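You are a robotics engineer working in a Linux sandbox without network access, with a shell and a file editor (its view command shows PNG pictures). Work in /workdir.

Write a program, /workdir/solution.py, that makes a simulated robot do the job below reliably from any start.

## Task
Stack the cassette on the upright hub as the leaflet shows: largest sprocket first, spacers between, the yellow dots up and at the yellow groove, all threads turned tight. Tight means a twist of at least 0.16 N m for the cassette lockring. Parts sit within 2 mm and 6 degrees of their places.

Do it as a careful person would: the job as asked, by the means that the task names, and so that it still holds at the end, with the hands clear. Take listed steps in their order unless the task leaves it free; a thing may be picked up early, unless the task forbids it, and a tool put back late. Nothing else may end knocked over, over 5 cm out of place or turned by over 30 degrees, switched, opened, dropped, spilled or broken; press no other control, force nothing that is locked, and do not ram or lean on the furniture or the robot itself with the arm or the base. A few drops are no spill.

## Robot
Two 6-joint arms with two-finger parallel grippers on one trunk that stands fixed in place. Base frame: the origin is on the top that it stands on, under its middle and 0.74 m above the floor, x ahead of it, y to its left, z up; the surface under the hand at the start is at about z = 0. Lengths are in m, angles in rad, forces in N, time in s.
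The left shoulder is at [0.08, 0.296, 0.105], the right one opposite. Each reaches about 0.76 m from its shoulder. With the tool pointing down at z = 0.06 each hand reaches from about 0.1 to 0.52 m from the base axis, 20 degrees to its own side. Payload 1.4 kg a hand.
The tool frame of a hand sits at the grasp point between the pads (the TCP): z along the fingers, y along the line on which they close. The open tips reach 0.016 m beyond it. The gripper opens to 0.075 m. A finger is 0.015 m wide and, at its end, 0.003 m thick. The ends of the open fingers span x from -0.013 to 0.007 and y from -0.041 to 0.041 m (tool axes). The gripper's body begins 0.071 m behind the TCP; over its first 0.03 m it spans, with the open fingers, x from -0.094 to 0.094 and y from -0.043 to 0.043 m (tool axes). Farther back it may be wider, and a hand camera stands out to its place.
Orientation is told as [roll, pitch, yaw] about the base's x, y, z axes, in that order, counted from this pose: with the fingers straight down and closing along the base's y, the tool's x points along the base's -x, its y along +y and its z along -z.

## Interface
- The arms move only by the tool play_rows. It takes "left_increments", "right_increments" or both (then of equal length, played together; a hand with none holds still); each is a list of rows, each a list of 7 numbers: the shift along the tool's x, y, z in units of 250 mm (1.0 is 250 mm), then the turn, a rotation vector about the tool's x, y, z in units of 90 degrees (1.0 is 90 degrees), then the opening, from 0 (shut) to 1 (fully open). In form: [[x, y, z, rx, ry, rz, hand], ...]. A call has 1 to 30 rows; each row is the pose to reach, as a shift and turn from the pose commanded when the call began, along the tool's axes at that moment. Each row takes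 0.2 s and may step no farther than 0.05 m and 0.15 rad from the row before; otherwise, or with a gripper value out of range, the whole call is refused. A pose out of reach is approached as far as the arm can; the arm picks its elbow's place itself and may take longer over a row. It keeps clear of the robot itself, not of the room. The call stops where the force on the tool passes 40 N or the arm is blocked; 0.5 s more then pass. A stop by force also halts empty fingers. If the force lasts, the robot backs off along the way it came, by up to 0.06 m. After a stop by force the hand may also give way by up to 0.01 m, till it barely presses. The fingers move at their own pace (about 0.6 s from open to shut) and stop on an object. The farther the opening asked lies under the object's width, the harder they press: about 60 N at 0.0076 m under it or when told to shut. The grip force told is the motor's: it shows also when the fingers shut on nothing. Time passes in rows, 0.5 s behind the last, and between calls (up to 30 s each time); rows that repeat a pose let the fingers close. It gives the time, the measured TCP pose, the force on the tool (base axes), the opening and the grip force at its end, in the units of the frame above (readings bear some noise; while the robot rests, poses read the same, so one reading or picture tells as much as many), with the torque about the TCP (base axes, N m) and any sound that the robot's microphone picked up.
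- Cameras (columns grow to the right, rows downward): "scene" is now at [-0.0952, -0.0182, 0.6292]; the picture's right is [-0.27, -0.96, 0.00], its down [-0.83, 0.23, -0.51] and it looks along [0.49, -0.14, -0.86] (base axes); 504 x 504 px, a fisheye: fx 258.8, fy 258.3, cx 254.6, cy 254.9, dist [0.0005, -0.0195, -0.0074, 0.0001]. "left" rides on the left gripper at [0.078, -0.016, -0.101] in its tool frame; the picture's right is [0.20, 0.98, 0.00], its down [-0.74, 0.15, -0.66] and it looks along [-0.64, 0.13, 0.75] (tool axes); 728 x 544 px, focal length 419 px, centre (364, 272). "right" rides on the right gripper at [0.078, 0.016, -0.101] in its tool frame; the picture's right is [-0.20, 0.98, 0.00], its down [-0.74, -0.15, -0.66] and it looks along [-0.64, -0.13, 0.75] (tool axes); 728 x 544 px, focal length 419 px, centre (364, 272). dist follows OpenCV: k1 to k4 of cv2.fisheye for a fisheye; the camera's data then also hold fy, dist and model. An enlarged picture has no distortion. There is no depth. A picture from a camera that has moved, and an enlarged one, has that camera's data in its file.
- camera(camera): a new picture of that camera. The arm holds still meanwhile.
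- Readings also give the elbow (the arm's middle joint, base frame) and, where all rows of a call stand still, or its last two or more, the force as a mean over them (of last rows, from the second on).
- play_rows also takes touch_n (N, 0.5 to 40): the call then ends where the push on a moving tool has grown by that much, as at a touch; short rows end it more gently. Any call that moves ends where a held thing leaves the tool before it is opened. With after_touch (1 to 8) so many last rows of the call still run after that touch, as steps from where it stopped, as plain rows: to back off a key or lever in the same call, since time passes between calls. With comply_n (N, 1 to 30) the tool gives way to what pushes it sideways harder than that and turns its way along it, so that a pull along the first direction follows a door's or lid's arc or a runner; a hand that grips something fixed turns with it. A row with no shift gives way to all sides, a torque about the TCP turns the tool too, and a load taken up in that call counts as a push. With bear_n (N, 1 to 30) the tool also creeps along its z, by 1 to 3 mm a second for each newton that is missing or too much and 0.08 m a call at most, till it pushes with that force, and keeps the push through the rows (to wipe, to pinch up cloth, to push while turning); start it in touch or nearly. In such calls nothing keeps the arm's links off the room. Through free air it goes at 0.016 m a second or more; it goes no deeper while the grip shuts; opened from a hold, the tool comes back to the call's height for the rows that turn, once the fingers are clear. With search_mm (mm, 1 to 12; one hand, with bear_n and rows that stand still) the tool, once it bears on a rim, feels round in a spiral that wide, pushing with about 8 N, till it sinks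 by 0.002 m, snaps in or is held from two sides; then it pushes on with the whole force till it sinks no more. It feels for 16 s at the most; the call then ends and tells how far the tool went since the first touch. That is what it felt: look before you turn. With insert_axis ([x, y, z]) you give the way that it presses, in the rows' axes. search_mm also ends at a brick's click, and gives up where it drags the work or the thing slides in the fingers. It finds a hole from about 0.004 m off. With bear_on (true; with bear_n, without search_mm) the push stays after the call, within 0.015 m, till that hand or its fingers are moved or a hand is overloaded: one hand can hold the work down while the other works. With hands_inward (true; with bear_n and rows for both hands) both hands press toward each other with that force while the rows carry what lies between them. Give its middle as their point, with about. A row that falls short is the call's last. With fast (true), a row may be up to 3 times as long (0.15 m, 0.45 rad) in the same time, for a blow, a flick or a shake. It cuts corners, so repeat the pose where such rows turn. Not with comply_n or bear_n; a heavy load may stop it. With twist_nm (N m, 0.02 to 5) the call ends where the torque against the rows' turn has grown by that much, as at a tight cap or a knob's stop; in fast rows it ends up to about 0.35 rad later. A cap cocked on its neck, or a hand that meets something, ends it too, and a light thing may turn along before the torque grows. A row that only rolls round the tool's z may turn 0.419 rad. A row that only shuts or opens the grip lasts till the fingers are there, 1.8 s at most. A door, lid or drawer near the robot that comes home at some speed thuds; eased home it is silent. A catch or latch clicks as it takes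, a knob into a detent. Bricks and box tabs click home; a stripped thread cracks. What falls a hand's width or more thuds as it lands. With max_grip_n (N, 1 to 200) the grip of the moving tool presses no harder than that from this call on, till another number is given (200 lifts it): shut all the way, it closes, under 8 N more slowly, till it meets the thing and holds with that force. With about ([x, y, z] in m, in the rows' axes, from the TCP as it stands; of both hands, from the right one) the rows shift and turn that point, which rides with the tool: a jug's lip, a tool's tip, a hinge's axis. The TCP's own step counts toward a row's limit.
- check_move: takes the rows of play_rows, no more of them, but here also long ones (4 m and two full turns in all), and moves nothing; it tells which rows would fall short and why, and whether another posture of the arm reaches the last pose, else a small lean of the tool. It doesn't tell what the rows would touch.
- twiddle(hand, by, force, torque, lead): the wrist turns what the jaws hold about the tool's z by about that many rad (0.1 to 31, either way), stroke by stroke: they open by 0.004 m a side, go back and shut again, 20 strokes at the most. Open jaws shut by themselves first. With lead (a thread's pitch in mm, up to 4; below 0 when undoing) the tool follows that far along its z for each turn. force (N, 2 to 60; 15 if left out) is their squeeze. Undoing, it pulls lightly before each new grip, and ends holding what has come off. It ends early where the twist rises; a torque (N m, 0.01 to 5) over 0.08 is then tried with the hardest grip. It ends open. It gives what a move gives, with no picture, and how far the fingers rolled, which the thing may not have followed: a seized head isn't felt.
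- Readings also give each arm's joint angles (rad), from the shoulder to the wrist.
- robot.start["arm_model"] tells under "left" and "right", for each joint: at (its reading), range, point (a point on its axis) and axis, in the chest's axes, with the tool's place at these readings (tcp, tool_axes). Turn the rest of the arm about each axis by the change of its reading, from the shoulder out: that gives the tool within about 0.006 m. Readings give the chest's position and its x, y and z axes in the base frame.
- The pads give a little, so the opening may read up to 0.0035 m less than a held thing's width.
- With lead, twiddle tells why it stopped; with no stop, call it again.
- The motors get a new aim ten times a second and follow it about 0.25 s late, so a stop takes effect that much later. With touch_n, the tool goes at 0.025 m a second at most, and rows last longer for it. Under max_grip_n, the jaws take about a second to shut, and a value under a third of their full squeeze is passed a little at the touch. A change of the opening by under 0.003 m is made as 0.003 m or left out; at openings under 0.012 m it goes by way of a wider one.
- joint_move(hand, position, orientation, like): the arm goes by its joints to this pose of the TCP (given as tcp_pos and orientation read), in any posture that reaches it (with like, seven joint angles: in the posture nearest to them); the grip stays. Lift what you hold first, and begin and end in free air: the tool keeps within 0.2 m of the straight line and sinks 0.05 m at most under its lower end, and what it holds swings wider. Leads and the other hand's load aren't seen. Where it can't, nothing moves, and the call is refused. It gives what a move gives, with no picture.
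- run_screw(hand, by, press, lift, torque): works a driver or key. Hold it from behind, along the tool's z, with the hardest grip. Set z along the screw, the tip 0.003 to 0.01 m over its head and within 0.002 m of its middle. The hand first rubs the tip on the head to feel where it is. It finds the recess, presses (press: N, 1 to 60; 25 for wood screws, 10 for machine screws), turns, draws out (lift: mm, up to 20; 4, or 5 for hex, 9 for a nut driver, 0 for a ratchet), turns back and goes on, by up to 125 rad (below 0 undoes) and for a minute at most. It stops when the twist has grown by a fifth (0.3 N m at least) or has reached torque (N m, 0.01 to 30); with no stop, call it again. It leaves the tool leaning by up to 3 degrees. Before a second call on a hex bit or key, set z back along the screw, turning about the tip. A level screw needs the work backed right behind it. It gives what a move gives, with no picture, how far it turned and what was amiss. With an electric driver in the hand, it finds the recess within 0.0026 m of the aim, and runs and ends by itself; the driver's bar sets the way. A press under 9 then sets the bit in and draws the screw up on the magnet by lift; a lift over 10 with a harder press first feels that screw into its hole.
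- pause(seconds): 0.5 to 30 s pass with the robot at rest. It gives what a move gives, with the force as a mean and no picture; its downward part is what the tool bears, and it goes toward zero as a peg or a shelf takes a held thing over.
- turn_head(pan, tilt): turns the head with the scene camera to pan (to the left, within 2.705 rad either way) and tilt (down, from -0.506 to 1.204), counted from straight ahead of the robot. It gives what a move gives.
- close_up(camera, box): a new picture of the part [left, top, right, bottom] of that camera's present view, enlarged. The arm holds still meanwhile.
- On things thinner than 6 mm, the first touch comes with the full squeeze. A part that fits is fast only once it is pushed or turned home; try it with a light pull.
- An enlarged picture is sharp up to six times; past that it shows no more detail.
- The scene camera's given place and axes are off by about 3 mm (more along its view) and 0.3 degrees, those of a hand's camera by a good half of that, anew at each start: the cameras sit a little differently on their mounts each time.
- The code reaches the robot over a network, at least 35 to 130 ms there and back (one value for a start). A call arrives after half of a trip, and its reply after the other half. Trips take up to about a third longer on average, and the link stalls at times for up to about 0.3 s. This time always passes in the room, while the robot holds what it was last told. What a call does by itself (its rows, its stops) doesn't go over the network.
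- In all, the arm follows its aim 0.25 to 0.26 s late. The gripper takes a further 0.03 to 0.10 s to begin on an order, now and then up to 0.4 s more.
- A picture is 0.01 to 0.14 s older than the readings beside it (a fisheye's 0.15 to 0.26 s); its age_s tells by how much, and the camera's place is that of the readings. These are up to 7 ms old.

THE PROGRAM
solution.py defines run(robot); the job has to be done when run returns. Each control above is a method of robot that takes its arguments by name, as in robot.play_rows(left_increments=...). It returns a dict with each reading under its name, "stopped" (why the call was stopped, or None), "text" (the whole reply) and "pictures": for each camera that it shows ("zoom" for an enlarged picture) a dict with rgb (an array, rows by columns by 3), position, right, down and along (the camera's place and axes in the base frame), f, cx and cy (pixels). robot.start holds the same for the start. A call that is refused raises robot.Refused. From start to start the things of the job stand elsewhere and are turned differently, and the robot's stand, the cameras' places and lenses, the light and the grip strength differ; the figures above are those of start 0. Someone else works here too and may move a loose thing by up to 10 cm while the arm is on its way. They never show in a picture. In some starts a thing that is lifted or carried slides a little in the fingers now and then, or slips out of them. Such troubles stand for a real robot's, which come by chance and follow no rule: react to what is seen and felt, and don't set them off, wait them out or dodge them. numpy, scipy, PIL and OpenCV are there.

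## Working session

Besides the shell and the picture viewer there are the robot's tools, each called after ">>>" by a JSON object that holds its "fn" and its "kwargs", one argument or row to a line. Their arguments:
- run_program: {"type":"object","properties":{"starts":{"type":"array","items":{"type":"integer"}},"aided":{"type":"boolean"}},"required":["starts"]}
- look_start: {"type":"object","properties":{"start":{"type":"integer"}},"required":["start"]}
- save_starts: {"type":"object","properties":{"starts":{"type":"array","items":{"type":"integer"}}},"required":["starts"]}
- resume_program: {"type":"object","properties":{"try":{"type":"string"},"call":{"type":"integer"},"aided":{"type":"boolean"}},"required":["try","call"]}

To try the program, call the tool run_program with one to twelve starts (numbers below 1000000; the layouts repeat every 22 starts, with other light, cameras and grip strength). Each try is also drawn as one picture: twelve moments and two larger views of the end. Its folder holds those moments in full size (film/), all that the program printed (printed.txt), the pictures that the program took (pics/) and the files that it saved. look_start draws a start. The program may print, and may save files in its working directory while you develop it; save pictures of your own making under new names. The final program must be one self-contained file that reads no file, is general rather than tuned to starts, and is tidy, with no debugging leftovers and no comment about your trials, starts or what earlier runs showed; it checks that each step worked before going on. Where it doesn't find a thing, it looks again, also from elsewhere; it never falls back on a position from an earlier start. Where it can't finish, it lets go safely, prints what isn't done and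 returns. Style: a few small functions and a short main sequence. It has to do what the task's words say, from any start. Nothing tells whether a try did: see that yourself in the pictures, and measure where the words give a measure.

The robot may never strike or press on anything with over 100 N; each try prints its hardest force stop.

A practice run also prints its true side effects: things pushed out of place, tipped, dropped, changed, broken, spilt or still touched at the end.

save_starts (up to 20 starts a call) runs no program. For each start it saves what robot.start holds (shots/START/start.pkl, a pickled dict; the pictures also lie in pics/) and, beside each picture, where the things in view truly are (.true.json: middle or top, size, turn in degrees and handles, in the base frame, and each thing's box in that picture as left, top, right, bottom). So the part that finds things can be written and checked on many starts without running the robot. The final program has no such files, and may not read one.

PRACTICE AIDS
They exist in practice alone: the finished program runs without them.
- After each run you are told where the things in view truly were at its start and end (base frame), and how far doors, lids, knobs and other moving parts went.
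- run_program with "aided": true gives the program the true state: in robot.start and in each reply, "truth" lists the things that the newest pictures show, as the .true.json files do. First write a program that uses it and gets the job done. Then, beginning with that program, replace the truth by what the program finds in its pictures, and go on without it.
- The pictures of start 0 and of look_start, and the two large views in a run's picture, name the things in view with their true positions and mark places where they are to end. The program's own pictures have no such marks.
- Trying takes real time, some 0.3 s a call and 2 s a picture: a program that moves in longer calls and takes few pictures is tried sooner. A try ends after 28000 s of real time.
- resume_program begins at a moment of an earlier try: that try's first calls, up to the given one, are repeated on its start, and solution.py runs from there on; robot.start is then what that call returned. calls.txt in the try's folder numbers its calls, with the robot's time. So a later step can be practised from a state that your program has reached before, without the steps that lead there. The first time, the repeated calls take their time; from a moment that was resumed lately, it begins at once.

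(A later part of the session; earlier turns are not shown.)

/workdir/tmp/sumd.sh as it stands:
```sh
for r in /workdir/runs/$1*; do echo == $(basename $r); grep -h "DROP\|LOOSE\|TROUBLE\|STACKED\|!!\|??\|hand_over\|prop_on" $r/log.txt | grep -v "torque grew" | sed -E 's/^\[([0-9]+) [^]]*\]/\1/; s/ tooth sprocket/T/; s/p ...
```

>>> {"fn": "run_program", "kwargs": {
  "starts": [524,525,526,527,528,529,530,531,532,533,534,535],
  "aided": true
}}

```text
start 524: the program ran to its end; ended at 471 s after 362 calls; force stops 0; side effects: none; picture: runs/082_start524/film.png
truly, at the start (base frame, m): thirty six tooth sprocket middle [0.452, -0.024, 0.086], turned 93.0 degrees; sprocket spacer middle [0.319, -0.333, 0.027], turned -85.0 degrees; thirty two tooth sprocket middle [0.414, -0.026, 0.078], turned 93.0 degrees; sprocket spacer middle [0.325, -0.405, 0.027], turned -85.0 degrees; twenty eight tooth sprocket middle [0.376, -0.028, 0.07], turned 93.0 degrees; sprocket spacer middle [0.331, -0.476, 0.027], turned -85.0 degrees; twenty four tooth sprocket middle [0.338, -0.03, 0.062], turned 93.0 degrees; sprocket spacer middle [0.337, -0.548, 0.027], turned -85.0 degrees; twenty one tooth sprocket middle [0.299, -0.032, 0.056], turned 93.0 degrees; sprocket spacer middle [0.344, -0.62, 0.027], turned -85.0 degrees; eighteen tooth sprocket middle [0.261, -0.034, 0.05], turned 93.0 degrees; sprocket spacer middle [0.252, -0.375, 0.027], turned -85.0 degrees; sixteen tooth sprocket middle [0.223, -0.036, 0.046], turned 93.0 degrees; sprocket spacer middle [0.258, -0.447, 0.027], turned -85.0 degrees; fourteen tooth sprocket middle [0.169, -0.358, 0.025], turned -85.0 degrees; sprocket spacer middle [0.265, -0.518, 0.027], turned -85.0 degrees
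truly, at the end (base frame, m): thirty six tooth sprocket middle [0.452, -0.024, 0.086], turned 93.0 degrees; thirty two tooth sprocket middle [0.414, -0.026, 0.078], turned 93.0 degrees; twenty eight tooth sprocket middle [0.376, -0.028, 0.07], turned 93.0 degrees; twenty four tooth sprocket middle [0.338, -0.03, 0.062], turned 93.0 degrees; twenty one tooth sprocket middle [0.299, -0.032, 0.056], turned 93.0 degrees; eighteen tooth sprocket middle [0.261, -0.034, 0.05], turned 93.0 degrees; sixteen tooth sprocket middle [0.223, -0.036, 0.046], turned 93.0 degrees; fourteen tooth sprocket middle [0.31, -0.185, 0.126], turned -90.0 degrees; twelve tooth sprocket middle [0.31, -0.185, 0.127], turned -90.0 degrees; eleven tooth sprocket middle [0.31, -0.185, 0.13], turned -90.0 degrees

start 525: the program ran to its end; ended at 691 s after 523 calls; force stops 0; side effects: none; picture: runs/082_start525/film.png
truly, at the start (base frame, m): thirty six tooth sprocket middle [0.41, 0.102, 0.086], turned 86.0 degrees; sprocket spacer middle [0.394, -0.237, 0.027], turned -89.0 degrees; thirty two tooth sprocket middle [0.372, 0.105, 0.078], turned 86.0 degrees; sprocket spacer middle [0.395, -0.309, 0.027], turned -89.0 degrees; twenty eight tooth sprocket middle [0.334, 0.108, 0.07], turned 86.0 degrees; sprocket spacer middle [0.397, -0.381, 0.027], turned -89.0 degrees; twenty four tooth sprocket middle [0.296, 0.11, 0.062], turned 86.0 degrees; sprocket spacer middle [0.398, -0.453, 0.027], turned -89.0 degrees; twenty one tooth sprocket middle [0.257, 0.113, 0.056], turned 86.0 degrees; sprocket spacer middle [0.399, -0.525, 0.027], turned -89.0 degrees; eighteen tooth sprocket middle [0.219, 0.116, 0.05], turned 86.0 degrees; sprocket spacer middle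 [0.325, -0.274, 0.027], turned -89.0 degrees; sixteen tooth sprocket middle [0.181, 0.118, 0.046], turned 86.0 degrees; sprocket spacer middle [0.326, -0.346, 0.027], turned -89.0 degrees; fourteen tooth sprocket middle [0.242, -0.252, 0.025], turned -89.0 degrees; sprocket spacer middle [0.327, -0.418, 0.027], turned -89.0 degrees
truly, at the end (base frame, m): thirty six tooth sprocket middle [0.41, 0.102, 0.086], turned 86.0 degrees; thirty two tooth sprocket middle [0.372, 0.105, 0.078], turned 86.0 degrees; twenty eight tooth sprocket middle [0.334, 0.108, 0.07], turned 86.0 degrees; twenty four tooth sprocket middle [0.296, 0.11, 0.062], turned 86.0 degrees; twenty one tooth sprocket middle [0.257, 0.113, 0.056], turned 86.0 degrees; eighteen tooth sprocket middle [0.219, 0.116, 0.05], turned 86.0 degrees; sixteen tooth sprocket middle [0.181, 0.118, 0.046], turned 86.0 degrees; fourteen tooth sprocket middle [0.277, -0.217, 0.013], turned -74.0 degrees; twelve tooth sprocket middle [0.31, -0.085, 0.126], turned -90.0 degrees; eleven tooth sprocket middle [0.31, -0.085, 0.128], turned -90.0 degrees; cassette lockring middle [0.247, -0.512, 0.025], turned -89.0 degrees

start 526: the program ran to its end; ended at 568 s after 573 calls; force stops 1, the hardest at 40 N; side effects: cs lock on the floor; picture: runs/082_start526/film.png
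truly, at the start (base frame, m): thirty six tooth sprocket middle [0.394, 0.154, 0.086], turned 90.0 degrees; sprocket spacer middle [0.329, -0.128, 0.027], turned -84.0 degrees; thirty two tooth sprocket middle [0.356, 0.155, 0.078], turned 90.0 degrees; sprocket spacer middle [0.337, -0.2, 0.027], turned -84.0 degrees; twenty eight tooth sprocket middle [0.318, 0.155, 0.07], turned 90.0 degrees; sprocket spacer middle [0.345, -0.272, 0.027], turned -84.0 degrees; twenty four tooth sprocket middle [0.28, 0.155, 0.062], turned 90.0 degrees; sprocket spacer middle [0.353, -0.343, 0.027], turned -84.0 degrees; twenty one tooth sprocket middle [0.241, 0.155, 0.056], turned 90.0 degrees; sprocket spacer middle [0.361, -0.415, 0.027], turned -84.0 degrees; eighteen tooth sprocket middle [0.203, 0.156, 0.05], turned 90.0 degrees; sprocket spacer middle [0.263, -0.172, 0.027], turned -84.0 degrees; sixteen tooth sprocket middle [0.165, 0.156, 0.046], turned 90.0 degrees; sprocket spacer middle [0.271, -0.244, 0.027], turned -84.0 degrees; fourteen tooth sprocket middle [0.179, -0.157, 0.025], turned -84.0 degrees; sprocket spacer middle [0.279, -0.315, 0.027], turned -84.0 degrees
truly, at the end (base frame, m): thirty six tooth sprocket middle [0.394, 0.154, 0.086], turned 90.0 degrees; thirty two tooth sprocket middle [0.356, 0.155, 0.078], turned 90.0 degrees; twenty eight tooth sprocket middle [0.318, 0.155, 0.07], turned 90.0 degrees; twenty four tooth sprocket middle [0.28, 0.155, 0.062], turned 90.0 degrees; twenty one tooth sprocket middle [0.241, 0.155, 0.056], turned 90.0 degrees; eighteen tooth sprocket middle [0.203, 0.156, 0.05], turned 90.0 degrees; sprocket spacer middle [0.263, -0.173, 0.027], turned -84.0 degrees; sixteen tooth sprocket middle [0.165, 0.156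, 0.046], turned 90.0 degrees; fourteen tooth sprocket middle [0.31, 0.015, 0.126], turned -90.0 degrees; eleven tooth sprocket middle [0.31, 0.015, 0.13], turned -90.0 degrees

start 527: the program ran to its end; ended at 401 s after 268 calls; force stops 0; side effects: none; picture: runs/082_start527/film.png
truly, at the start (base frame, m): thirty six tooth sprocket middle [0.446, 0.13, 0.086], turned 112.0 degrees; sprocket spacer middle [0.341, -0.202, 0.027], turned -77.0 degrees; thirty two tooth sprocket middle [0.411, 0.115, 0.078], turned 112.0 degrees; sprocket spacer middle [0.357, -0.272, 0.027], turned -77.0 degrees; twenty eight tooth sprocket middle [0.375, 0.101, 0.07], turned 112.0 degrees; sprocket spacer middle [0.374, -0.342, 0.027], turned -77.0 degrees; twenty four tooth sprocket middle [0.34, 0.086, 0.062], turned 112.0 degrees; sprocket spacer middle [0.39, -0.412, 0.027], turned -77.0 degrees; twenty one tooth sprocket middle [0.304, 0.071, 0.056], turned 112.0 degrees; sprocket spacer middle [0.407, -0.482, 0.027], turned -77.0 degrees; eighteen tooth sprocket middle [0.269, 0.057, 0.05], turned 112.0 degrees; sixteen tooth sprocket middle [0.234, 0.043, 0.046], turned 112.0 degrees; fourteen tooth sprocket middle [0.196, -0.248, 0.025], turned -77.0 degrees; sprocket spacer middle [0.314, -0.393, 0.027], turned -77.0 degrees; twelve tooth sprocket middle [0.216, -0.336, 0.025], turned -77.0 degrees; cassette lockring middle [0.255, -0.501, 0.025], turned -77.0 degrees
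truly, at the end (base frame, m): thirty six tooth sprocket middle [0.446, 0.13, 0.086], turned 112.0 degrees; sprocket spacer middle [0.341, -0.202, 0.027], turned -77.0 degrees; thirty two tooth sprocket middle [0.411, 0.115, 0.078], turned 112.0 degrees; twenty eight tooth sprocket middle [0.375, 0.101, 0.07], turned 112.0 degrees; twenty four tooth sprocket middle [0.34, 0.086, 0.062], turned 112.0 degrees; twenty one tooth sprocket middle [0.304, 0.071, 0.056], turned 112.0 degrees; eighteen tooth sprocket middle [0.269, 0.057, 0.05], turned 112.0 degrees; sixteen tooth sprocket middle [0.234, 0.043, 0.046], turned 112.0 degrees; fourteen tooth sprocket middle [0.31, -0.085, 0.126], turned -90.0 degrees; twelve tooth sprocket middle [0.31, -0.085, 0.127], turned -90.0 degrees; eleven tooth sprocket middle [0.31, -0.085, 0.13], turned -90.0 degrees

start 528: the program ran to its end; ended at 664 s after 435 calls; force stops 0; side effects: none; picture: runs/082_start528/film.png
truly, at the start (base frame, m): thirty six tooth sprocket middle [0.486, 0.287, 0.086], turned 95.0 degrees; thirty two tooth sprocket middle [0.448, 0.283, 0.078], turned 95.0 degrees; sprocket spacer middle [0.42, -0.158, 0.027], turned -95.0 degrees; twenty eight tooth sprocket middle [0.41, 0.28, 0.07], turned 95.0 degrees; sprocket spacer middle [0.414, -0.229, 0.027], turned -95.0 degrees; twenty four tooth sprocket middle [0.372, 0.277, 0.062], turned 95.0 degrees; sprocket spacer middle [0.408, -0.301, 0.027], turned -95.0 degrees; twenty one tooth sprocket middle [0.333, 0.274, 0.056], turned 95.0 degrees; sprocket spacer middle [0.402, -0.373, 0.027], turned -95.0 degrees; eighteen tooth sprocket middle [0.295, 0.27, 0.05], turned 95.0 degrees; sixteen tooth sprocket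 middle [0.257, 0.267, 0.046], turned 95.0 degrees; sprocket spacer middle [0.347, -0.188, 0.027], turned -95.0 degrees; fourteen tooth sprocket middle [0.273, -0.086, 0.025], turned -95.0 degrees; sprocket spacer middle [0.341, -0.26, 0.027], turned -95.0 degrees; twelve tooth sprocket middle [0.266, -0.175, 0.025], turned -95.0 degrees; sprocket spacer middle [0.335, -0.331, 0.027], turned -95.0 degrees
truly, at the end (base frame, m): thirty six tooth sprocket middle [0.486, 0.287, 0.086], turned 95.0 degrees; thirty two tooth sprocket middle [0.448, 0.283, 0.078], turned 95.0 degrees; twenty eight tooth sprocket middle [0.41, 0.28, 0.07], turned 95.0 degrees; twenty four tooth sprocket middle [0.372, 0.277, 0.062], turned 95.0 degrees; twenty one tooth sprocket middle [0.333, 0.274, 0.056], turned 95.0 degrees; eighteen tooth sprocket middle [0.295, 0.27, 0.05], turned 95.0 degrees; sixteen tooth sprocket middle [0.257, 0.267, 0.046], turned 95.0 degrees; fourteen tooth sprocket middle [0.31, 0.065, 0.126], turned -90.0 degrees; twelve tooth sprocket middle [0.31, 0.065, 0.127], turned -90.0 degrees; eleven tooth sprocket middle [0.31, 0.065, 0.13], turned -90.0 degrees; cassette lockring middle [0.262, -0.342, 0.025], turned -157.0 degrees

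start 529: the program ran to its end; ended at 402 s after 272 calls; force stops 0; side effects: none; picture: runs/082_start529/film.png
truly, at the start (base frame, m): thirty six tooth sprocket middle [0.319, -0.04, 0.086], turned 94.0 degrees; thirty two tooth sprocket middle [0.281, -0.043, 0.078], turned 94.0 degrees; twenty eight tooth sprocket middle [0.243, -0.046, 0.07], turned 94.0 degrees; sprocket spacer middle [0.35, -0.448, 0.027], turned -81.0 degrees; twenty four tooth sprocket middle [0.204, -0.049, 0.062], turned 94.0 degrees; twenty one tooth sprocket middle [0.166, -0.052, 0.056], turned 94.0 degrees; sprocket spacer middle [0.372, -0.59, 0.027], turned -81.0 degrees; eighteen tooth sprocket middle [0.128, -0.055, 0.05], turned 94.0 degrees; sixteen tooth sprocket middle [0.09, -0.058, 0.046], turned 94.0 degrees; sprocket spacer middle [0.276, -0.423, 0.027], turned -81.0 degrees; fourteen tooth sprocket middle [0.18, -0.34, 0.025], turned -81.0 degrees; sprocket spacer middle [0.286, -0.494, 0.027], turned -81.0 degrees; twelve tooth sprocket middle [0.194, -0.429, 0.025], turned -81.0 degrees; sprocket spacer middle [0.297, -0.565, 0.027], turned -81.0 degrees; eleven tooth sprocket middle [0.206, -0.513, 0.026], turned -81.0 degrees; cassette lockring middle [0.219, -0.597, 0.025], turned -81.0 degrees
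truly, at the end (base frame, m): thirty six tooth sprocket middle [0.319, -0.04, 0.086], turned 94.0 degrees; sprocket spacer middle [0.329, -0.306, 0.027], turned -81.0 degrees; thirty two tooth sprocket middle [0.281, -0.043, 0.078], turned 94.0 degrees; twenty eight tooth sprocket middle [0.243, -0.046, 0.07], turned 94.0 degrees; twenty four tooth sprocket middle [0.204, -0.049, 0.062], turned 94.0 degrees; twenty one tooth sprocket middle [0.166, -0.052, 0.056], turned 94.0 degrees; eighteen tooth sprocket middle [0.128, -0.055, 0.05], turned 94.0 degrees; sixteen tooth sprocket middle [0.09, -0.058, 0.046], turned 94.0 degrees; fourteen tooth sprocket middle [0.31, -0.185, 0.126], turned -90.0 degrees; twelve tooth sprocket middle [0.31, -0.185, 0.127], turned -90.0 degrees; eleven tooth sprocket middle [0.31, -0.185, 0.13], turned -90.0 degrees; cassette lockring middle [0.229, -0.601, 0.025], turned 71.0 degrees

start 530: the program ran to its end; ended at 693 s after 573 calls; force stops 0; side effects: none; picture: runs/082_start530/film.png
truly, at the start (base frame, m): thirty six tooth sprocket middle [0.444, 0.132, 0.086], turned 73.0 degrees; sprocket spacer middle [0.383, -0.167, 0.027], turned -100.0 degrees; thirty two tooth sprocket middle [0.407, 0.143, 0.078], turned 73.0 degrees; sprocket spacer middle [0.371, -0.238, 0.027], turned -100.0 degrees; twenty eight tooth sprocket middle [0.371, 0.154, 0.07], turned 73.0 degrees; sprocket spacer middle [0.359, -0.309, 0.027], turned -100.0 degrees; twenty four tooth sprocket middle [0.334, 0.165, 0.062], turned 73.0 degrees; sprocket spacer middle [0.346, -0.38, 0.027], turned -100.0 degrees; twenty one tooth sprocket middle [0.297, 0.177, 0.056], turned 73.0 degrees; sprocket spacer middle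 [0.334, -0.451, 0.027], turned -100.0 degrees; eighteen tooth sprocket middle [0.261, 0.188, 0.05], turned 73.0 degrees; sixteen tooth sprocket middle [0.224, 0.199, 0.046], turned 73.0 degrees; fourteen tooth sprocket middle [0.232, -0.153, 0.025], turned -100.0 degrees; twelve tooth sprocket middle [0.216, -0.241, 0.025], turned -100.0 degrees; eleven tooth sprocket middle [0.202, -0.325, 0.026], turned -100.0 degrees; amber reflector middle [0.35, 0.423, 0.039], turned -90.0 degrees
truly, at the end (base frame, m): thirty six tooth sprocket middle [0.444, 0.132, 0.086], turned 73.0 degrees; sprocket spacer middle [0.377, -0.163, 0.027], turned -99.0 degrees; thirty two tooth sprocket middle [0.407, 0.143, 0.078], turned 73.0 degrees; sprocket spacer middle [0.366, -0.234, 0.027], turned -99.0 degrees; twenty eight tooth sprocket middle [0.371, 0.154, 0.07], turned 73.0 degrees; eighteen tooth sprocket middle [0.261, 0.188, 0.05], turned 73.0 degrees; sprocket spacer middle [0.303, -0.188, 0.027], turned -99.0 degrees; sixteen tooth sprocket middle [0.224, 0.199, 0.046], turned 73.0 degrees; twelve tooth sprocket middle [0.253, -0.085, 0.001], turned -56.0 degrees; eleven tooth sprocket middle [0.199, -0.325, 0.026], turned -99.0 degrees; cassette lockring middle [0.186, -0.408, 0.025], turned -99.0 degrees; spacer board middle [0.277, -0.293, 0.015], turned -99.0 degrees; sprocket board middle [0.333, 0.166, 0.014], turned -107.0 degrees; cassette leaflet middle [0.546, -0.206, 0.133], turned -89.0 degrees

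start 531: the program ran to its end; ended at 571 s after 406 calls; force stops 0; side effects: none; picture: runs/082_start531/film.png
truly, at the start (base frame, m): thirty six tooth sprocket middle [0.368, 0.136, 0.086], turned 73.0 degrees; sprocket spacer middle [0.386, -0.167, 0.027], turned -92.0 degrees; thirty two tooth sprocket middle [0.331, 0.147, 0.078], turned 73.0 degrees; sprocket spacer middle [0.384, -0.239, 0.027], turned -92.0 degrees; twenty eight tooth sprocket middle [0.295, 0.159, 0.07], turned 73.0 degrees; sprocket spacer middle [0.381, -0.311, 0.027], turned -92.0 degrees; twenty four tooth sprocket middle [0.258, 0.17, 0.062], turned 73.0 degrees; sprocket spacer middle [0.379, -0.383, 0.027], turned -92.0 degrees; twenty one tooth sprocket middle [0.221, 0.181, 0.056], turned 73.0 degrees; sprocket spacer middle [0.377, -0.455, 0.027], turned -92.0 degrees; eighteen tooth sprocket middle [0.185, 0.192, 0.05], turned 73.0 degrees; sixteen tooth sprocket middle [0.148, 0.203, 0.046], turned 73.0 degrees; fourteen tooth sprocket middle [0.234, -0.174, 0.025], turned -92.0 degrees; twelve tooth sprocket middle [0.231, -0.264, 0.025], turned -92.0 degrees; sprocket spacer middle [0.308, -0.417, 0.027], turned -92.0 degrees; eleven tooth sprocket middle [0.228, -0.349, 0.026], turned -92.0 degrees
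truly, at the end (base frame, m): thirty six tooth sprocket middle [0.368, 0.136, 0.086], turned 73.0 degrees; thirty two tooth sprocket middle [0.331, 0.147, 0.078], turned 73.0 degrees; twenty eight tooth sprocket middle [0.295, 0.159, 0.07], turned 73.0 degrees; twenty four tooth sprocket middle [0.258, 0.17, 0.062], turned 73.0 degrees; twenty one tooth sprocket middle [0.221, 0.181, 0.056], turned 73.0 degrees; sprocket spacer middle [0.376, -0.454, 0.027], turned -92.0 degrees; eighteen tooth sprocket middle [0.185, 0.192, 0.05], turned 73.0 degrees; sixteen tooth sprocket middle [0.148, 0.203, 0.046], turned 73.0 degrees; fourteen tooth sprocket middle [0.26, -0.035, 0.126], turned -90.0 degrees; sprocket spacer middle [0.311, -0.345, 0.027], turned -92.0 degrees; sprocket spacer middle [0.31, -0.417, 0.027], turned -91.0 degrees; eleven tooth sprocket middle [0.26, -0.035, 0.13], turned -90.0 degrees; cassette lockring middle [0.226, -0.434, 0.025], turned 130.0 degrees; spacer board middle [0.302, -0.308, 0.015], turned -92.0 degrees; lock collar middle [0.25, -0.758, 0.032], turned -17.0 degrees; cassette leaflet middle [0.559, -0.251, 0.133], turned -89.0 degrees

start 532: the program ran to its end; ended at 842 s after 620 calls; force stops 0; side effects: none; picture: runs/082_start532/film.png
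truly, at the start (base frame, m): thirty six tooth sprocket middle [0.39, -0.043, 0.086], turned 59.0 degrees; sprocket spacer middle [0.343, -0.355, 0.027], turned -92.0 degrees; thirty two tooth sprocket middle [0.357, -0.023, 0.078], turned 59.0 degrees; twenty eight tooth sprocket middle [0.324, -0.003, 0.07], turned 59.0 degrees; sprocket spacer middle [0.337, -0.499, 0.027], turned -92.0 degrees; twenty four tooth sprocket middle [0.291, 0.016, 0.062], turned 59.0 degrees; sprocket spacer middle [0.334, -0.571, 0.027], turned -92.0 degrees; twenty one tooth sprocket middle [0.258, 0.036, 0.056], turned 59.0 degrees; sprocket spacer middle [0.332, -0.643, 0.027], turned -92.0 degrees; eighteen tooth sprocket middle [0.225, 0.056, 0.05], turned 59.0 degrees; sprocket spacer middle [0.272, -0.388, 0.027], turned -92.0 degrees; sixteen tooth sprocket middle [0.193, 0.075, 0.046], turned 59.0 degrees; sprocket spacer middle [0.269, -0.46, 0.027], turned -92.0 degrees; fourteen tooth sprocket middle [0.191, -0.361, 0.025], turned -92.0 degrees; sprocket spacer middle [0.266, -0.532, 0.027], turned -92.0 degrees; twelve tooth sprocket middle [0.187, -0.451, 0.025], turned -92.0 degrees
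truly, at the end (base frame, m): thirty six tooth sprocket middle [0.39, -0.043, 0.086], turned 59.0 degrees; sprocket spacer middle [0.343, -0.355, 0.027], turned -92.0 degrees; thirty two tooth sprocket middle [0.357, -0.023, 0.078], turned 59.0 degrees; sprocket spacer middle [0.34, -0.427, 0.027], turned -92.0 degrees; twenty eight tooth sprocket middle [0.324, -0.003, 0.07], turned 59.0 degrees; sprocket spacer middle [0.337, -0.499, 0.027], turned -92.0 degrees; twenty four tooth sprocket middle [0.291, 0.016, 0.062], turned 59.0 degrees; sprocket spacer middle [0.334, -0.571, 0.027], turned -92.0 degrees; twenty one tooth sprocket middle [0.258, 0.036, 0.056], turned 59.0 degrees; eighteen tooth sprocket middle [0.225, 0.056, 0.05], turned 59.0 degrees; sprocket spacer middle [0.281, -0.373, 0.024], turned -85.0 degrees; sixteen tooth sprocket middle [0.193, 0.075, 0.046], turned 59.0 degrees; sprocket spacer middle [0.27, -0.46, 0.027], turned -92.0 degrees; fourteen tooth sprocket middle [0.31, -0.185, 0.126], turned -90.0 degrees; twelve tooth sprocket middle [0.31, -0.185, 0.127], turned -90.0 degrees; eleven tooth sprocket middle [0.31, -0.185, 0.13], turned -90.0 degrees

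start 533: the program ran to its end; ended at 854 s after 562 calls; force stops 0; side effects: none; picture: runs/082_start533/film.png
truly, at the start (base frame, m): thirty six tooth sprocket middle [0.415, 0.208, 0.086], turned 118.0 degrees; sprocket spacer middle [0.354, -0.196, 0.027], turned -84.0 degrees; thirty two tooth sprocket middle [0.381, 0.19, 0.078], turned 118.0 degrees; sprocket spacer middle [0.361, -0.268, 0.027], turned -84.0 degrees; twenty eight tooth sprocket middle [0.347, 0.172, 0.07], turned 118.0 degrees; sprocket spacer middle [0.368, -0.339, 0.027], turned -84.0 degrees; twenty four tooth sprocket middle [0.314, 0.154, 0.062], turned 118.0 degrees; sprocket spacer middle [0.375, -0.411, 0.027], turned -84.0 degrees; twenty one tooth sprocket middle [0.279, 0.136, 0.056], turned 118.0 degrees; sprocket spacer middle [0.382, -0.483, 0.027], turned -84.0 degrees; eighteen tooth sprocket middle [0.246, 0.118, 0.05], turned 118.0 degrees; sprocket spacer middle [0.288, -0.239, 0.027], turned -84.0 degrees; sixteen tooth sprocket middle [0.212, 0.1, 0.046], turned 118.0 degrees; sprocket spacer middle [0.295, -0.31, 0.027], turned -84.0 degrees; fourteen tooth sprocket middle [0.204, -0.223, 0.025], turned -84.0 degrees; sprocket spacer middle [0.302, -0.382, 0.027], turned -84.0 degrees
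truly, at the end (base frame, m): thirty six tooth sprocket middle [0.415, 0.208, 0.086], turned 118.0 degrees; sprocket spacer middle [0.354, -0.196, 0.027], turned -84.0 degrees; thirty two tooth sprocket middle [0.381, 0.19, 0.078], turned 118.0 degrees; twenty eight tooth sprocket middle [0.347, 0.172, 0.07], turned 118.0 degrees; twenty four tooth sprocket middle [0.314, 0.154, 0.062], turned 118.0 degrees; twenty one tooth sprocket middle [0.279, 0.136, 0.056], turned 118.0 degrees; eighteen tooth sprocket middle [0.246, 0.118, 0.05], turned 118.0 degrees; sixteen tooth sprocket middle [0.212, 0.1, 0.046], turned 118.0 degrees; fourteen tooth sprocket middle [0.31, -0.085, 0.126], turned -90.0 degrees; twelve tooth sprocket middle [0.31, -0.085, 0.127], turned -90.0 degrees; eleven tooth sprocket middle [0.221, -0.397, 0.026], turned -84.0 degrees; cassette lockring middle [0.297, -0.418, 0.017], turned -54.0 degrees

start 534: the program ran to its end; ended at 822 s after 662 calls; force stops 0; side effects: none; picture: runs/082_start534/film.png
truly, at the start (base frame, m): thirty six tooth sprocket middle [0.327, 0.131, 0.086], turned 94.0 degrees; sprocket spacer middle [0.39, -0.234, 0.027], turned -81.0 degrees; thirty two tooth sprocket middle [0.289, 0.128, 0.078], turned 94.0 degrees; sprocket spacer middle [0.401, -0.305, 0.027], turned -81.0 degrees; twenty eight tooth sprocket middle [0.251, 0.125, 0.07], turned 94.0 degrees; sprocket spacer middle [0.413, -0.376, 0.027], turned -81.0 degrees; twenty four tooth sprocket middle [0.212, 0.122, 0.062], turned 94.0 degrees; sprocket spacer middle [0.424, -0.447, 0.027], turned -81.0 degrees; twenty one tooth sprocket middle [0.174, 0.12, 0.056], turned 94.0 degrees; sprocket spacer middle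 [0.435, -0.518, 0.027], turned -81.0 degrees; eighteen tooth sprocket middle [0.136, 0.117, 0.05], turned 94.0 degrees; sprocket spacer middle [0.326, -0.28, 0.027], turned -81.0 degrees; sixteen tooth sprocket middle [0.098, 0.114, 0.046], turned 94.0 degrees; sprocket spacer middle [0.338, -0.351, 0.027], turned -81.0 degrees; fourteen tooth sprocket middle [0.242, -0.27, 0.025], turned -81.0 degrees; sprocket spacer middle [0.349, -0.423, 0.027], turned -81.0 degrees
truly, at the end (base frame, m): thirty six tooth sprocket middle [0.327, 0.131, 0.086], turned 94.0 degrees; thirty two tooth sprocket middle [0.289, 0.128, 0.078], turned 94.0 degrees; twenty eight tooth sprocket middle [0.251, 0.125, 0.07], turned 94.0 degrees; twenty four tooth sprocket middle [0.212, 0.122, 0.062], turned 94.0 degrees; twenty one tooth sprocket middle [0.174, 0.12, 0.056], turned 94.0 degrees; eighteen tooth sprocket middle [0.136, 0.117, 0.05], turned 94.0 degrees; sprocket spacer middle [0.329, -0.281, 0.028], turned -84.0 degrees; sixteen tooth sprocket middle [0.098, 0.114, 0.046], turned 94.0 degrees; sprocket spacer middle [0.305, -0.333, 0.018], turned 140.0 degrees; fourteen tooth sprocket middle [0.31, -0.085, 0.126], turned -90.0 degrees; twelve tooth sprocket middle [0.312, -0.316, 0.021], turned -82.0 degrees; eleven tooth sprocket middle [0.271, -0.442, 0.026], turned -81.0 degrees; cassette lockring middle [0.293, -0.523, 0.025], turned -51.0 degrees

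start 535: the program ran to its end; ended at 422 s after 266 calls; force stops 0; side effects: none; picture: runs/082_start535/film.png
truly, at the start (base frame, m): thirty six tooth sprocket middle [0.424, 0.043, 0.086], turned 102.0 degrees; sprocket spacer middle [0.34, -0.311, 0.027], turned -91.0 degrees; thirty two tooth sprocket middle [0.387, 0.035, 0.078], turned 102.0 degrees; sprocket spacer middle [0.339, -0.383, 0.027], turned -91.0 degrees; twenty eight tooth sprocket middle [0.349, 0.027, 0.07], turned 102.0 degrees; sprocket spacer middle [0.338, -0.455, 0.027], turned -91.0 degrees; twenty four tooth sprocket middle [0.312, 0.019, 0.062], turned 102.0 degrees; twenty one tooth sprocket middle [0.274, 0.011, 0.056], turned 102.0 degrees; eighteen tooth sprocket middle [0.237, 0.003, 0.05], turned 102.0 degrees; sixteen tooth sprocket middle [0.2, -0.005, 0.046], turned 102.0 degrees; fourteen tooth sprocket middle [0.188, -0.321, 0.025], turned -91.0 degrees; eleven tooth sprocket middle [0.186, -0.496, 0.026], turned -91.0 degrees; cassette lockring middle [0.184, -0.581, 0.025], turned -91.0 degrees; red pedal body middle [0.425, 0.275, 0.06], turned -90.0 degrees; bronze sleeve middle [0.35, 0.275, 0.053], turned -90.0 degrees; amber reflector middle [0.35, 0.327, 0.039], turned -90.0 degrees
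truly, at the end (base frame, m): thirty six tooth sprocket middle [0.424, 0.043, 0.086], turned 102.0 degrees; sprocket spacer middle [0.34, -0.311, 0.027], turned -91.0 degrees; thirty two tooth sprocket middle [0.387, 0.035, 0.078], turned 102.0 degrees; twenty eight tooth sprocket middle [0.349, 0.027, 0.07], turned 102.0 degrees; twenty four tooth sprocket middle [0.312, 0.019, 0.062], turned 102.0 degrees; twenty one tooth sprocket middle [0.274, 0.011, 0.056], turned 102.0 degrees; eighteen tooth sprocket middle [0.237, 0.003, 0.05], turned 102.0 degrees; sixteen tooth sprocket middle [0.2, -0.005, 0.046], turned 102.0 degrees; fourteen tooth sprocket middle [0.31, -0.185, 0.126], turned -90.0 degrees; twelve tooth sprocket middle [0.31, -0.185, 0.127], turned -90.0 degrees; eleven tooth sprocket middle [0.31, -0.185, 0.13], turned -90.0 degrees
```

```bash
cd /workdir; ls runs | tail -15; for s in 525 526 530; do echo "== $s"; bash tmp/sumd.sh 082_start$s 130; done
```

```text
081_start521
081_start522
081_start523
082_start524
082_start525
082_start526
082_start527
082_start528
082_start529
082_start530
082_start531
082_start532
082_start533
082_start534
082_start535
== 525
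== 082_start525
41 DROP the 14T row 4 of 13 [ 301.5 -239.5  135.4] [-19.1  -6.9 174.6]
64 LOOSE loos (([ 299., -226.,   13.]), 1) dot True ([0.302, -0.226, 0.013], 0)
70   ?? trouble ('the fingers have missed the 14T',) ['catch_rim', 'fetch_flat', 'pick_up']
99 LOOSE loos (([ 306., -224.,   13.]), 1) dot True ([0.309, -0.224, 0.013], 0)
109   ?? trouble ('the fingers have missed the 14T',) ['catch_rim', 'fetch_flat', 'pick_up']
138 LOOSE loos (([ 274., -217.,   13.]), 0) dot True ([0.277, -0.217, 0.013], 0)
144   ?? trouble ('the left hand touches something',) ['settle', 'catch_rim', 'fetch_flat', 'pick_up']
173 LOOSE loos (([ 274., -217.,   13.]), 0) dot True ([0.277, -0.217, 0.013], 0)
180   ?? trouble ('the left hand touches something',) ['settle', 'catch_rim', 'fetch_flat', 'pick_up']
209 LOOSE loos (([ 274., -217.,   13.]), 0) dot True ([0.277, -0.217, 0.013], 0)
216   ?? trouble ('the left hand touches something',) ['settle', 'catch_rim', 'fetch_flat', 'pick_up']
245 LOOSE loos (([ 274., -217.,   13.]), 0) dot True ([0.277, -0.217, 0.013], 0)
251   ?? trouble ('the left hand touches something',) ['settle', 'catch_rim', 'fetch_flat', 'pick_up']
280 LOOSE loos (([ 274., -217.,   13.]), 1) dot True ([0.277, -0.217, 0.013], 0)
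286   ?? trouble ('the left hand touches something',) ['settle', 'catch_rim', 'fetch_flat', 'pick_up']
315 LOOSE loos (([ 274., -217.,   13.]), 0) dot True ([0.277, -0.217, 0.013], 0)
321   ?? trouble ('the left hand touches something',) ['settle', 'catch_rim', 'fetch_flat', 'pick_up']
350 LOOSE loos (([ 274., -217.,   13.]), 0) dot True ([0.277, -0.217, 0.013], 0)
356   ?? trouble ('the left hand touches something',) ['settle', 'catch_rim', 'fetch_flat', 'pick_up']
385 LOOSE loos (([ 274., -217.,   13.]), 1) dot True ([0.277, -0.217, 0.013], 0)
392   ?? trouble ('the left hand touches something',) ['settle', 'catch_rim', 'fetch_flat', 'pick_up']
392 TROUBLE Trouble('the left hand touches something') [('stack', 1923), ('fetch', 8), ('fetch', 1876), ('pick_up', 1872), ('fetch
408 DROP the 12T row 5 of 12 [ 304.  -230.5  196.4] [   8.3   -8.1 -170.1]
409   !! play_rows None ['heard: thud']
431 LOOSE loos (([ 302., -229.,   15.]), 3) dot True ([0.305, -0.229, 0.014], 3)
458 STACKED the 12T [ 0.  -0.  -1.8] [-0.1  0.2 -0. ]
467 DROP the 11T row 0 of 12 [ 237.8 -442.    52.3] [  -0.3    0.7 -179.2]
490 LOOSE loos (([ 235., -440.,   23.]), 25) dot True ([0.239, -0.44, 0.024], 26)
523 STACKED the 11T [-0.  -0.1 -2.3] [-0.2 -1.1 -0.1]
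== 526
== 082_start526
46 DROP the 14T row 1 of 10 [ 198.2 -150.5   88.1] [  -2.    -4.6 -174.8]
70 LOOSE loos (([ 198., -149.,   24.]), 21) dot True ([0.198, -0.151, 0.023], 20)
77   !!  row 5 (right hand): the held thing left the tool
100 LOOSE loos (([ 194., -143.,   24.]), 21) dot True ([0.194, -0.145, 0.024], 21)
132 STACKED the 14T [ 0.   0.  -0.3] [ 0.   0.3 -0.3]
141 DROP the 12T row 1 of 9 [ 215.3 -228.7   85.9] [  -2.1   -0.4 -173.6]
164 LOOSE loos (([ 213., -228.,   22.]), 20) dot True ([0.213, -0.23, 0.022], 21)
196 STACKED the 12T [ 0.  -0.   0.3] [ 0.3 -0.8 -0.2]
204 DROP the 11T row 2 of 14 [ 241.9 -317.5   83.2] [  -3.8   -3.9 -173.4]
227 LOOSE loos (([ 243., -321.,   17.]), 8) dot True ([0.236, -0.318, 0.028], 5)
252 STACKED the 11T [-0.   0.2 -0.8] [ 1.1 -1.2  0.1]
262 DROP the lockring row 2 of 22 [ 243.4 -401.1   79.2] [ 1.1  2.6 32.2]
285 LOOSE loos (([ 239., -396.,   20.]), 1) dot True ([0.238, -0.398, 0.017], 0)
290   ?? trouble ('the right hand touches something',) ['settle', 'grip_edges', 'fetch_flat', 'pick_up']
309   ?? trouble ('the fingers have missed the lockring',) ['grip_edges', 'fetch_flat', 'pick_up']
338 LOOSE loos (([ 217., -363.,   21.]), 2) dot True ([0.217, -0.366, 0.017], 0)
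344   !!  row 1 (right hand): the force on the tool passed its limit at 40 N (the readings are from after the stop)
344   ?? trouble ('the right arm was held up',) ['follow', 'move', 'settle', 'grip_edges', 'fetch_flat']
348   ?? trouble ('the right hand touches something',) ['settle', 'grip_edges', 'fetch_flat', 'pick_up']
360   ?? trouble ('the fingers have missed the lockring',) ['grip_edges', 'fetch_flat', 'pick_up']
389 LOOSE loos (([504., -52.,  14.]), 18) dot True ([-0.476, -0.732, 0.458], 100)
389   ?? trouble ('no hand can pick up the lockring',) ['plan_edge_grip', 'hover_over', 'fetch_flat', 'pick_up']
391   !! play_rows None ['heard: thud']
392   !! turn_head None ['heard: thud']
415 LOOSE loos (([504., -52.,  14.]), 18) dot True ([-0.476, -0.732, 0.458], 100)
415   ?? trouble ('no hand can pick up the lockring',) ['plan_edge_grip', 'hover_over', 'fetch_flat', 'pick_up']
441 LOOSE loos (([504., -52.,  14.]), 17) dot True ([-0.476, -0.732, 0.458], 100)
441   ?? trouble ('no hand can pick up the lockring',) ['plan_edge_grip', 'hover_over', 'fetch_flat', 'pick_up']
467 LOOSE loos (([504., -52.,  14.]), 17) dot True ([-0.476, -0.732, 0.458], 100)
467   ?? trouble ('no hand can pick up the lockring',) ['plan_edge_grip', 'hover_over', 'fetch_flat', 'pick_up']
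493 LOOSE loos (([504., -52.,  14.]), 18) dot True ([-0.476, -0.732, 0.458], 100)
493   ?? trouble ('no hand can pick up the lockring',) ['plan_edge_grip', 'hover_over', 'fetch_flat', 'pick_up']
519 LOOSE loos (([504., -52.,  14.]), 17) dot True ([-0.476, -0.732, 0.458], 100)
519   ?? trouble ('no hand can pick up the lockring',) ['plan_edge_grip', 'hover_over', 'fetch_flat', 'pick_up']
545 LOOSE loos (([504., -52.,  14.]), 18) dot True ([-0.476, -0.732, 0.458], 100)
545   ?? trouble ('no hand can pick up the lockring',) ['plan_edge_grip', 'hover_over', 'fetch_flat', 'pick_up']
571 LOOSE loos (([504., -52.,  14.]), 18) dot True ([-0.476, -0.732, 0.458], 100)
571   ?? trouble ('no hand can pick up the lockring',) ['plan_edge_grip', 'hover_over', 'fetch_flat', 'pick_up']
571 TROUBLE Trouble('no hand can pick up the lockring') [('fetch', 8), ('fetch', 1876), ('pick_up', 1872), ('fetch_flat', 1370), (
== 530
== 082_start530
39 DROP the 14T row 3 of 10 [ 288.6 -107.6  137.1] [ -3.8   6.  172.7]
63 LOOSE loos (([ 287., -114.,   12.]), 20) dot True ([0.287, -0.116, 0.012], 21)
110   !!  row 3 (right hand): the held thing left the tool
133 LOOSE loos (([ 293., -109.,   10.]), 17) dot True ([0.293, -0.111, 0.01], 17)
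170 STACKED the 14T [ 0.  -0.  -0.4] [-0.1  0.4  0.1]
179 DROP the 12T row 4 of 10 [ 284.3 -143.3  159.8] [  1.1  -0.3 174.7]
180   !! play_rows None ['heard: thud']
203 LOOSE loos (([ 282., -143.,   13.]), 1) dot True ([0.282, -0.145, 0.013], 0)
211   ?? trouble ('the left hand touches something',) ['settle', 'catch_rim', 'fetch_flat', 'pick_up']
241 LOOSE loos (([ 281., -142.,   13.]), 1) dot True ([0.281, -0.144, 0.013], 0)
250   ?? trouble ('the left hand touches something',) ['settle', 'catch_rim', 'fetch_flat', 'pick_up']
279 LOOSE loos (([ 280., -142.,   13.]), 0) dot True ([0.28, -0.143, 0.013], 0)
287   ?? trouble ('the left hand touches something',) ['settle', 'catch_rim', 'fetch_flat', 'pick_up']
316 LOOSE loos (([ 278., -140.,   13.]), 1) dot True ([0.279, -0.142, 0.013], 0)
326   ?? trouble ('the left hand touches something',) ['settle', 'catch_rim', 'fetch_flat', 'pick_up']
355 LOOSE loos (([ 277., -140.,   13.]), 1) dot True ([0.277, -0.142, 0.013], 0)
366   ?? trouble ('the fingers have missed the 12T',) ['catch_rim', 'fetch_flat', 'pick_up']
395 LOOSE loos (([259., -98.,   9.]), 17) dot True ([0.259, -0.1, 0.009], 17)
403   ?? trouble ('the left hand touches something',) ['settle', 'grip_edges', 'fetch_flat', 'pick_up']
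429   ?? trouble ('the fingers have missed the 12T',) ['grip_edges', 'fetch_flat', 'pick_up']
458 LOOSE loos (([262., -82.,  11.]), 1) dot True ([0.268, -0.084, 0.001], 0)
465   ?? trouble ('the fingers have missed the 12T',) ['catch_rim', 'fetch_flat', 'pick_up']
494 LOOSE loos (([252., -83.,   2.]), 2) dot True ([0.253, -0.085, 0.001], 0)
500   ?? trouble ('the left hand touches something',) ['settle', 'catch_rim', 'fetch_flat', 'pick_up']
529 LOOSE loos (([252., -83.,   2.]), 2) dot True ([0.253, -0.085, 0.001], 0)
535   ?? trouble ('the left hand touches something',) ['settle', 'catch_rim', 'fetch_flat', 'pick_up']
564 LOOSE loos (([252., -83.,   2.]), 2) dot True ([0.253, -0.085, 0.001], 0)
570   ?? trouble ('the left hand touches something',) ['settle', 'catch_rim', 'fetch_flat', 'pick_up']
570 TROUBLE Trouble('the left hand touches something') [('stack', 1923), ('fetch', 8), ('fetch', 1876), ('pick_up', 1872), ('fetch
```

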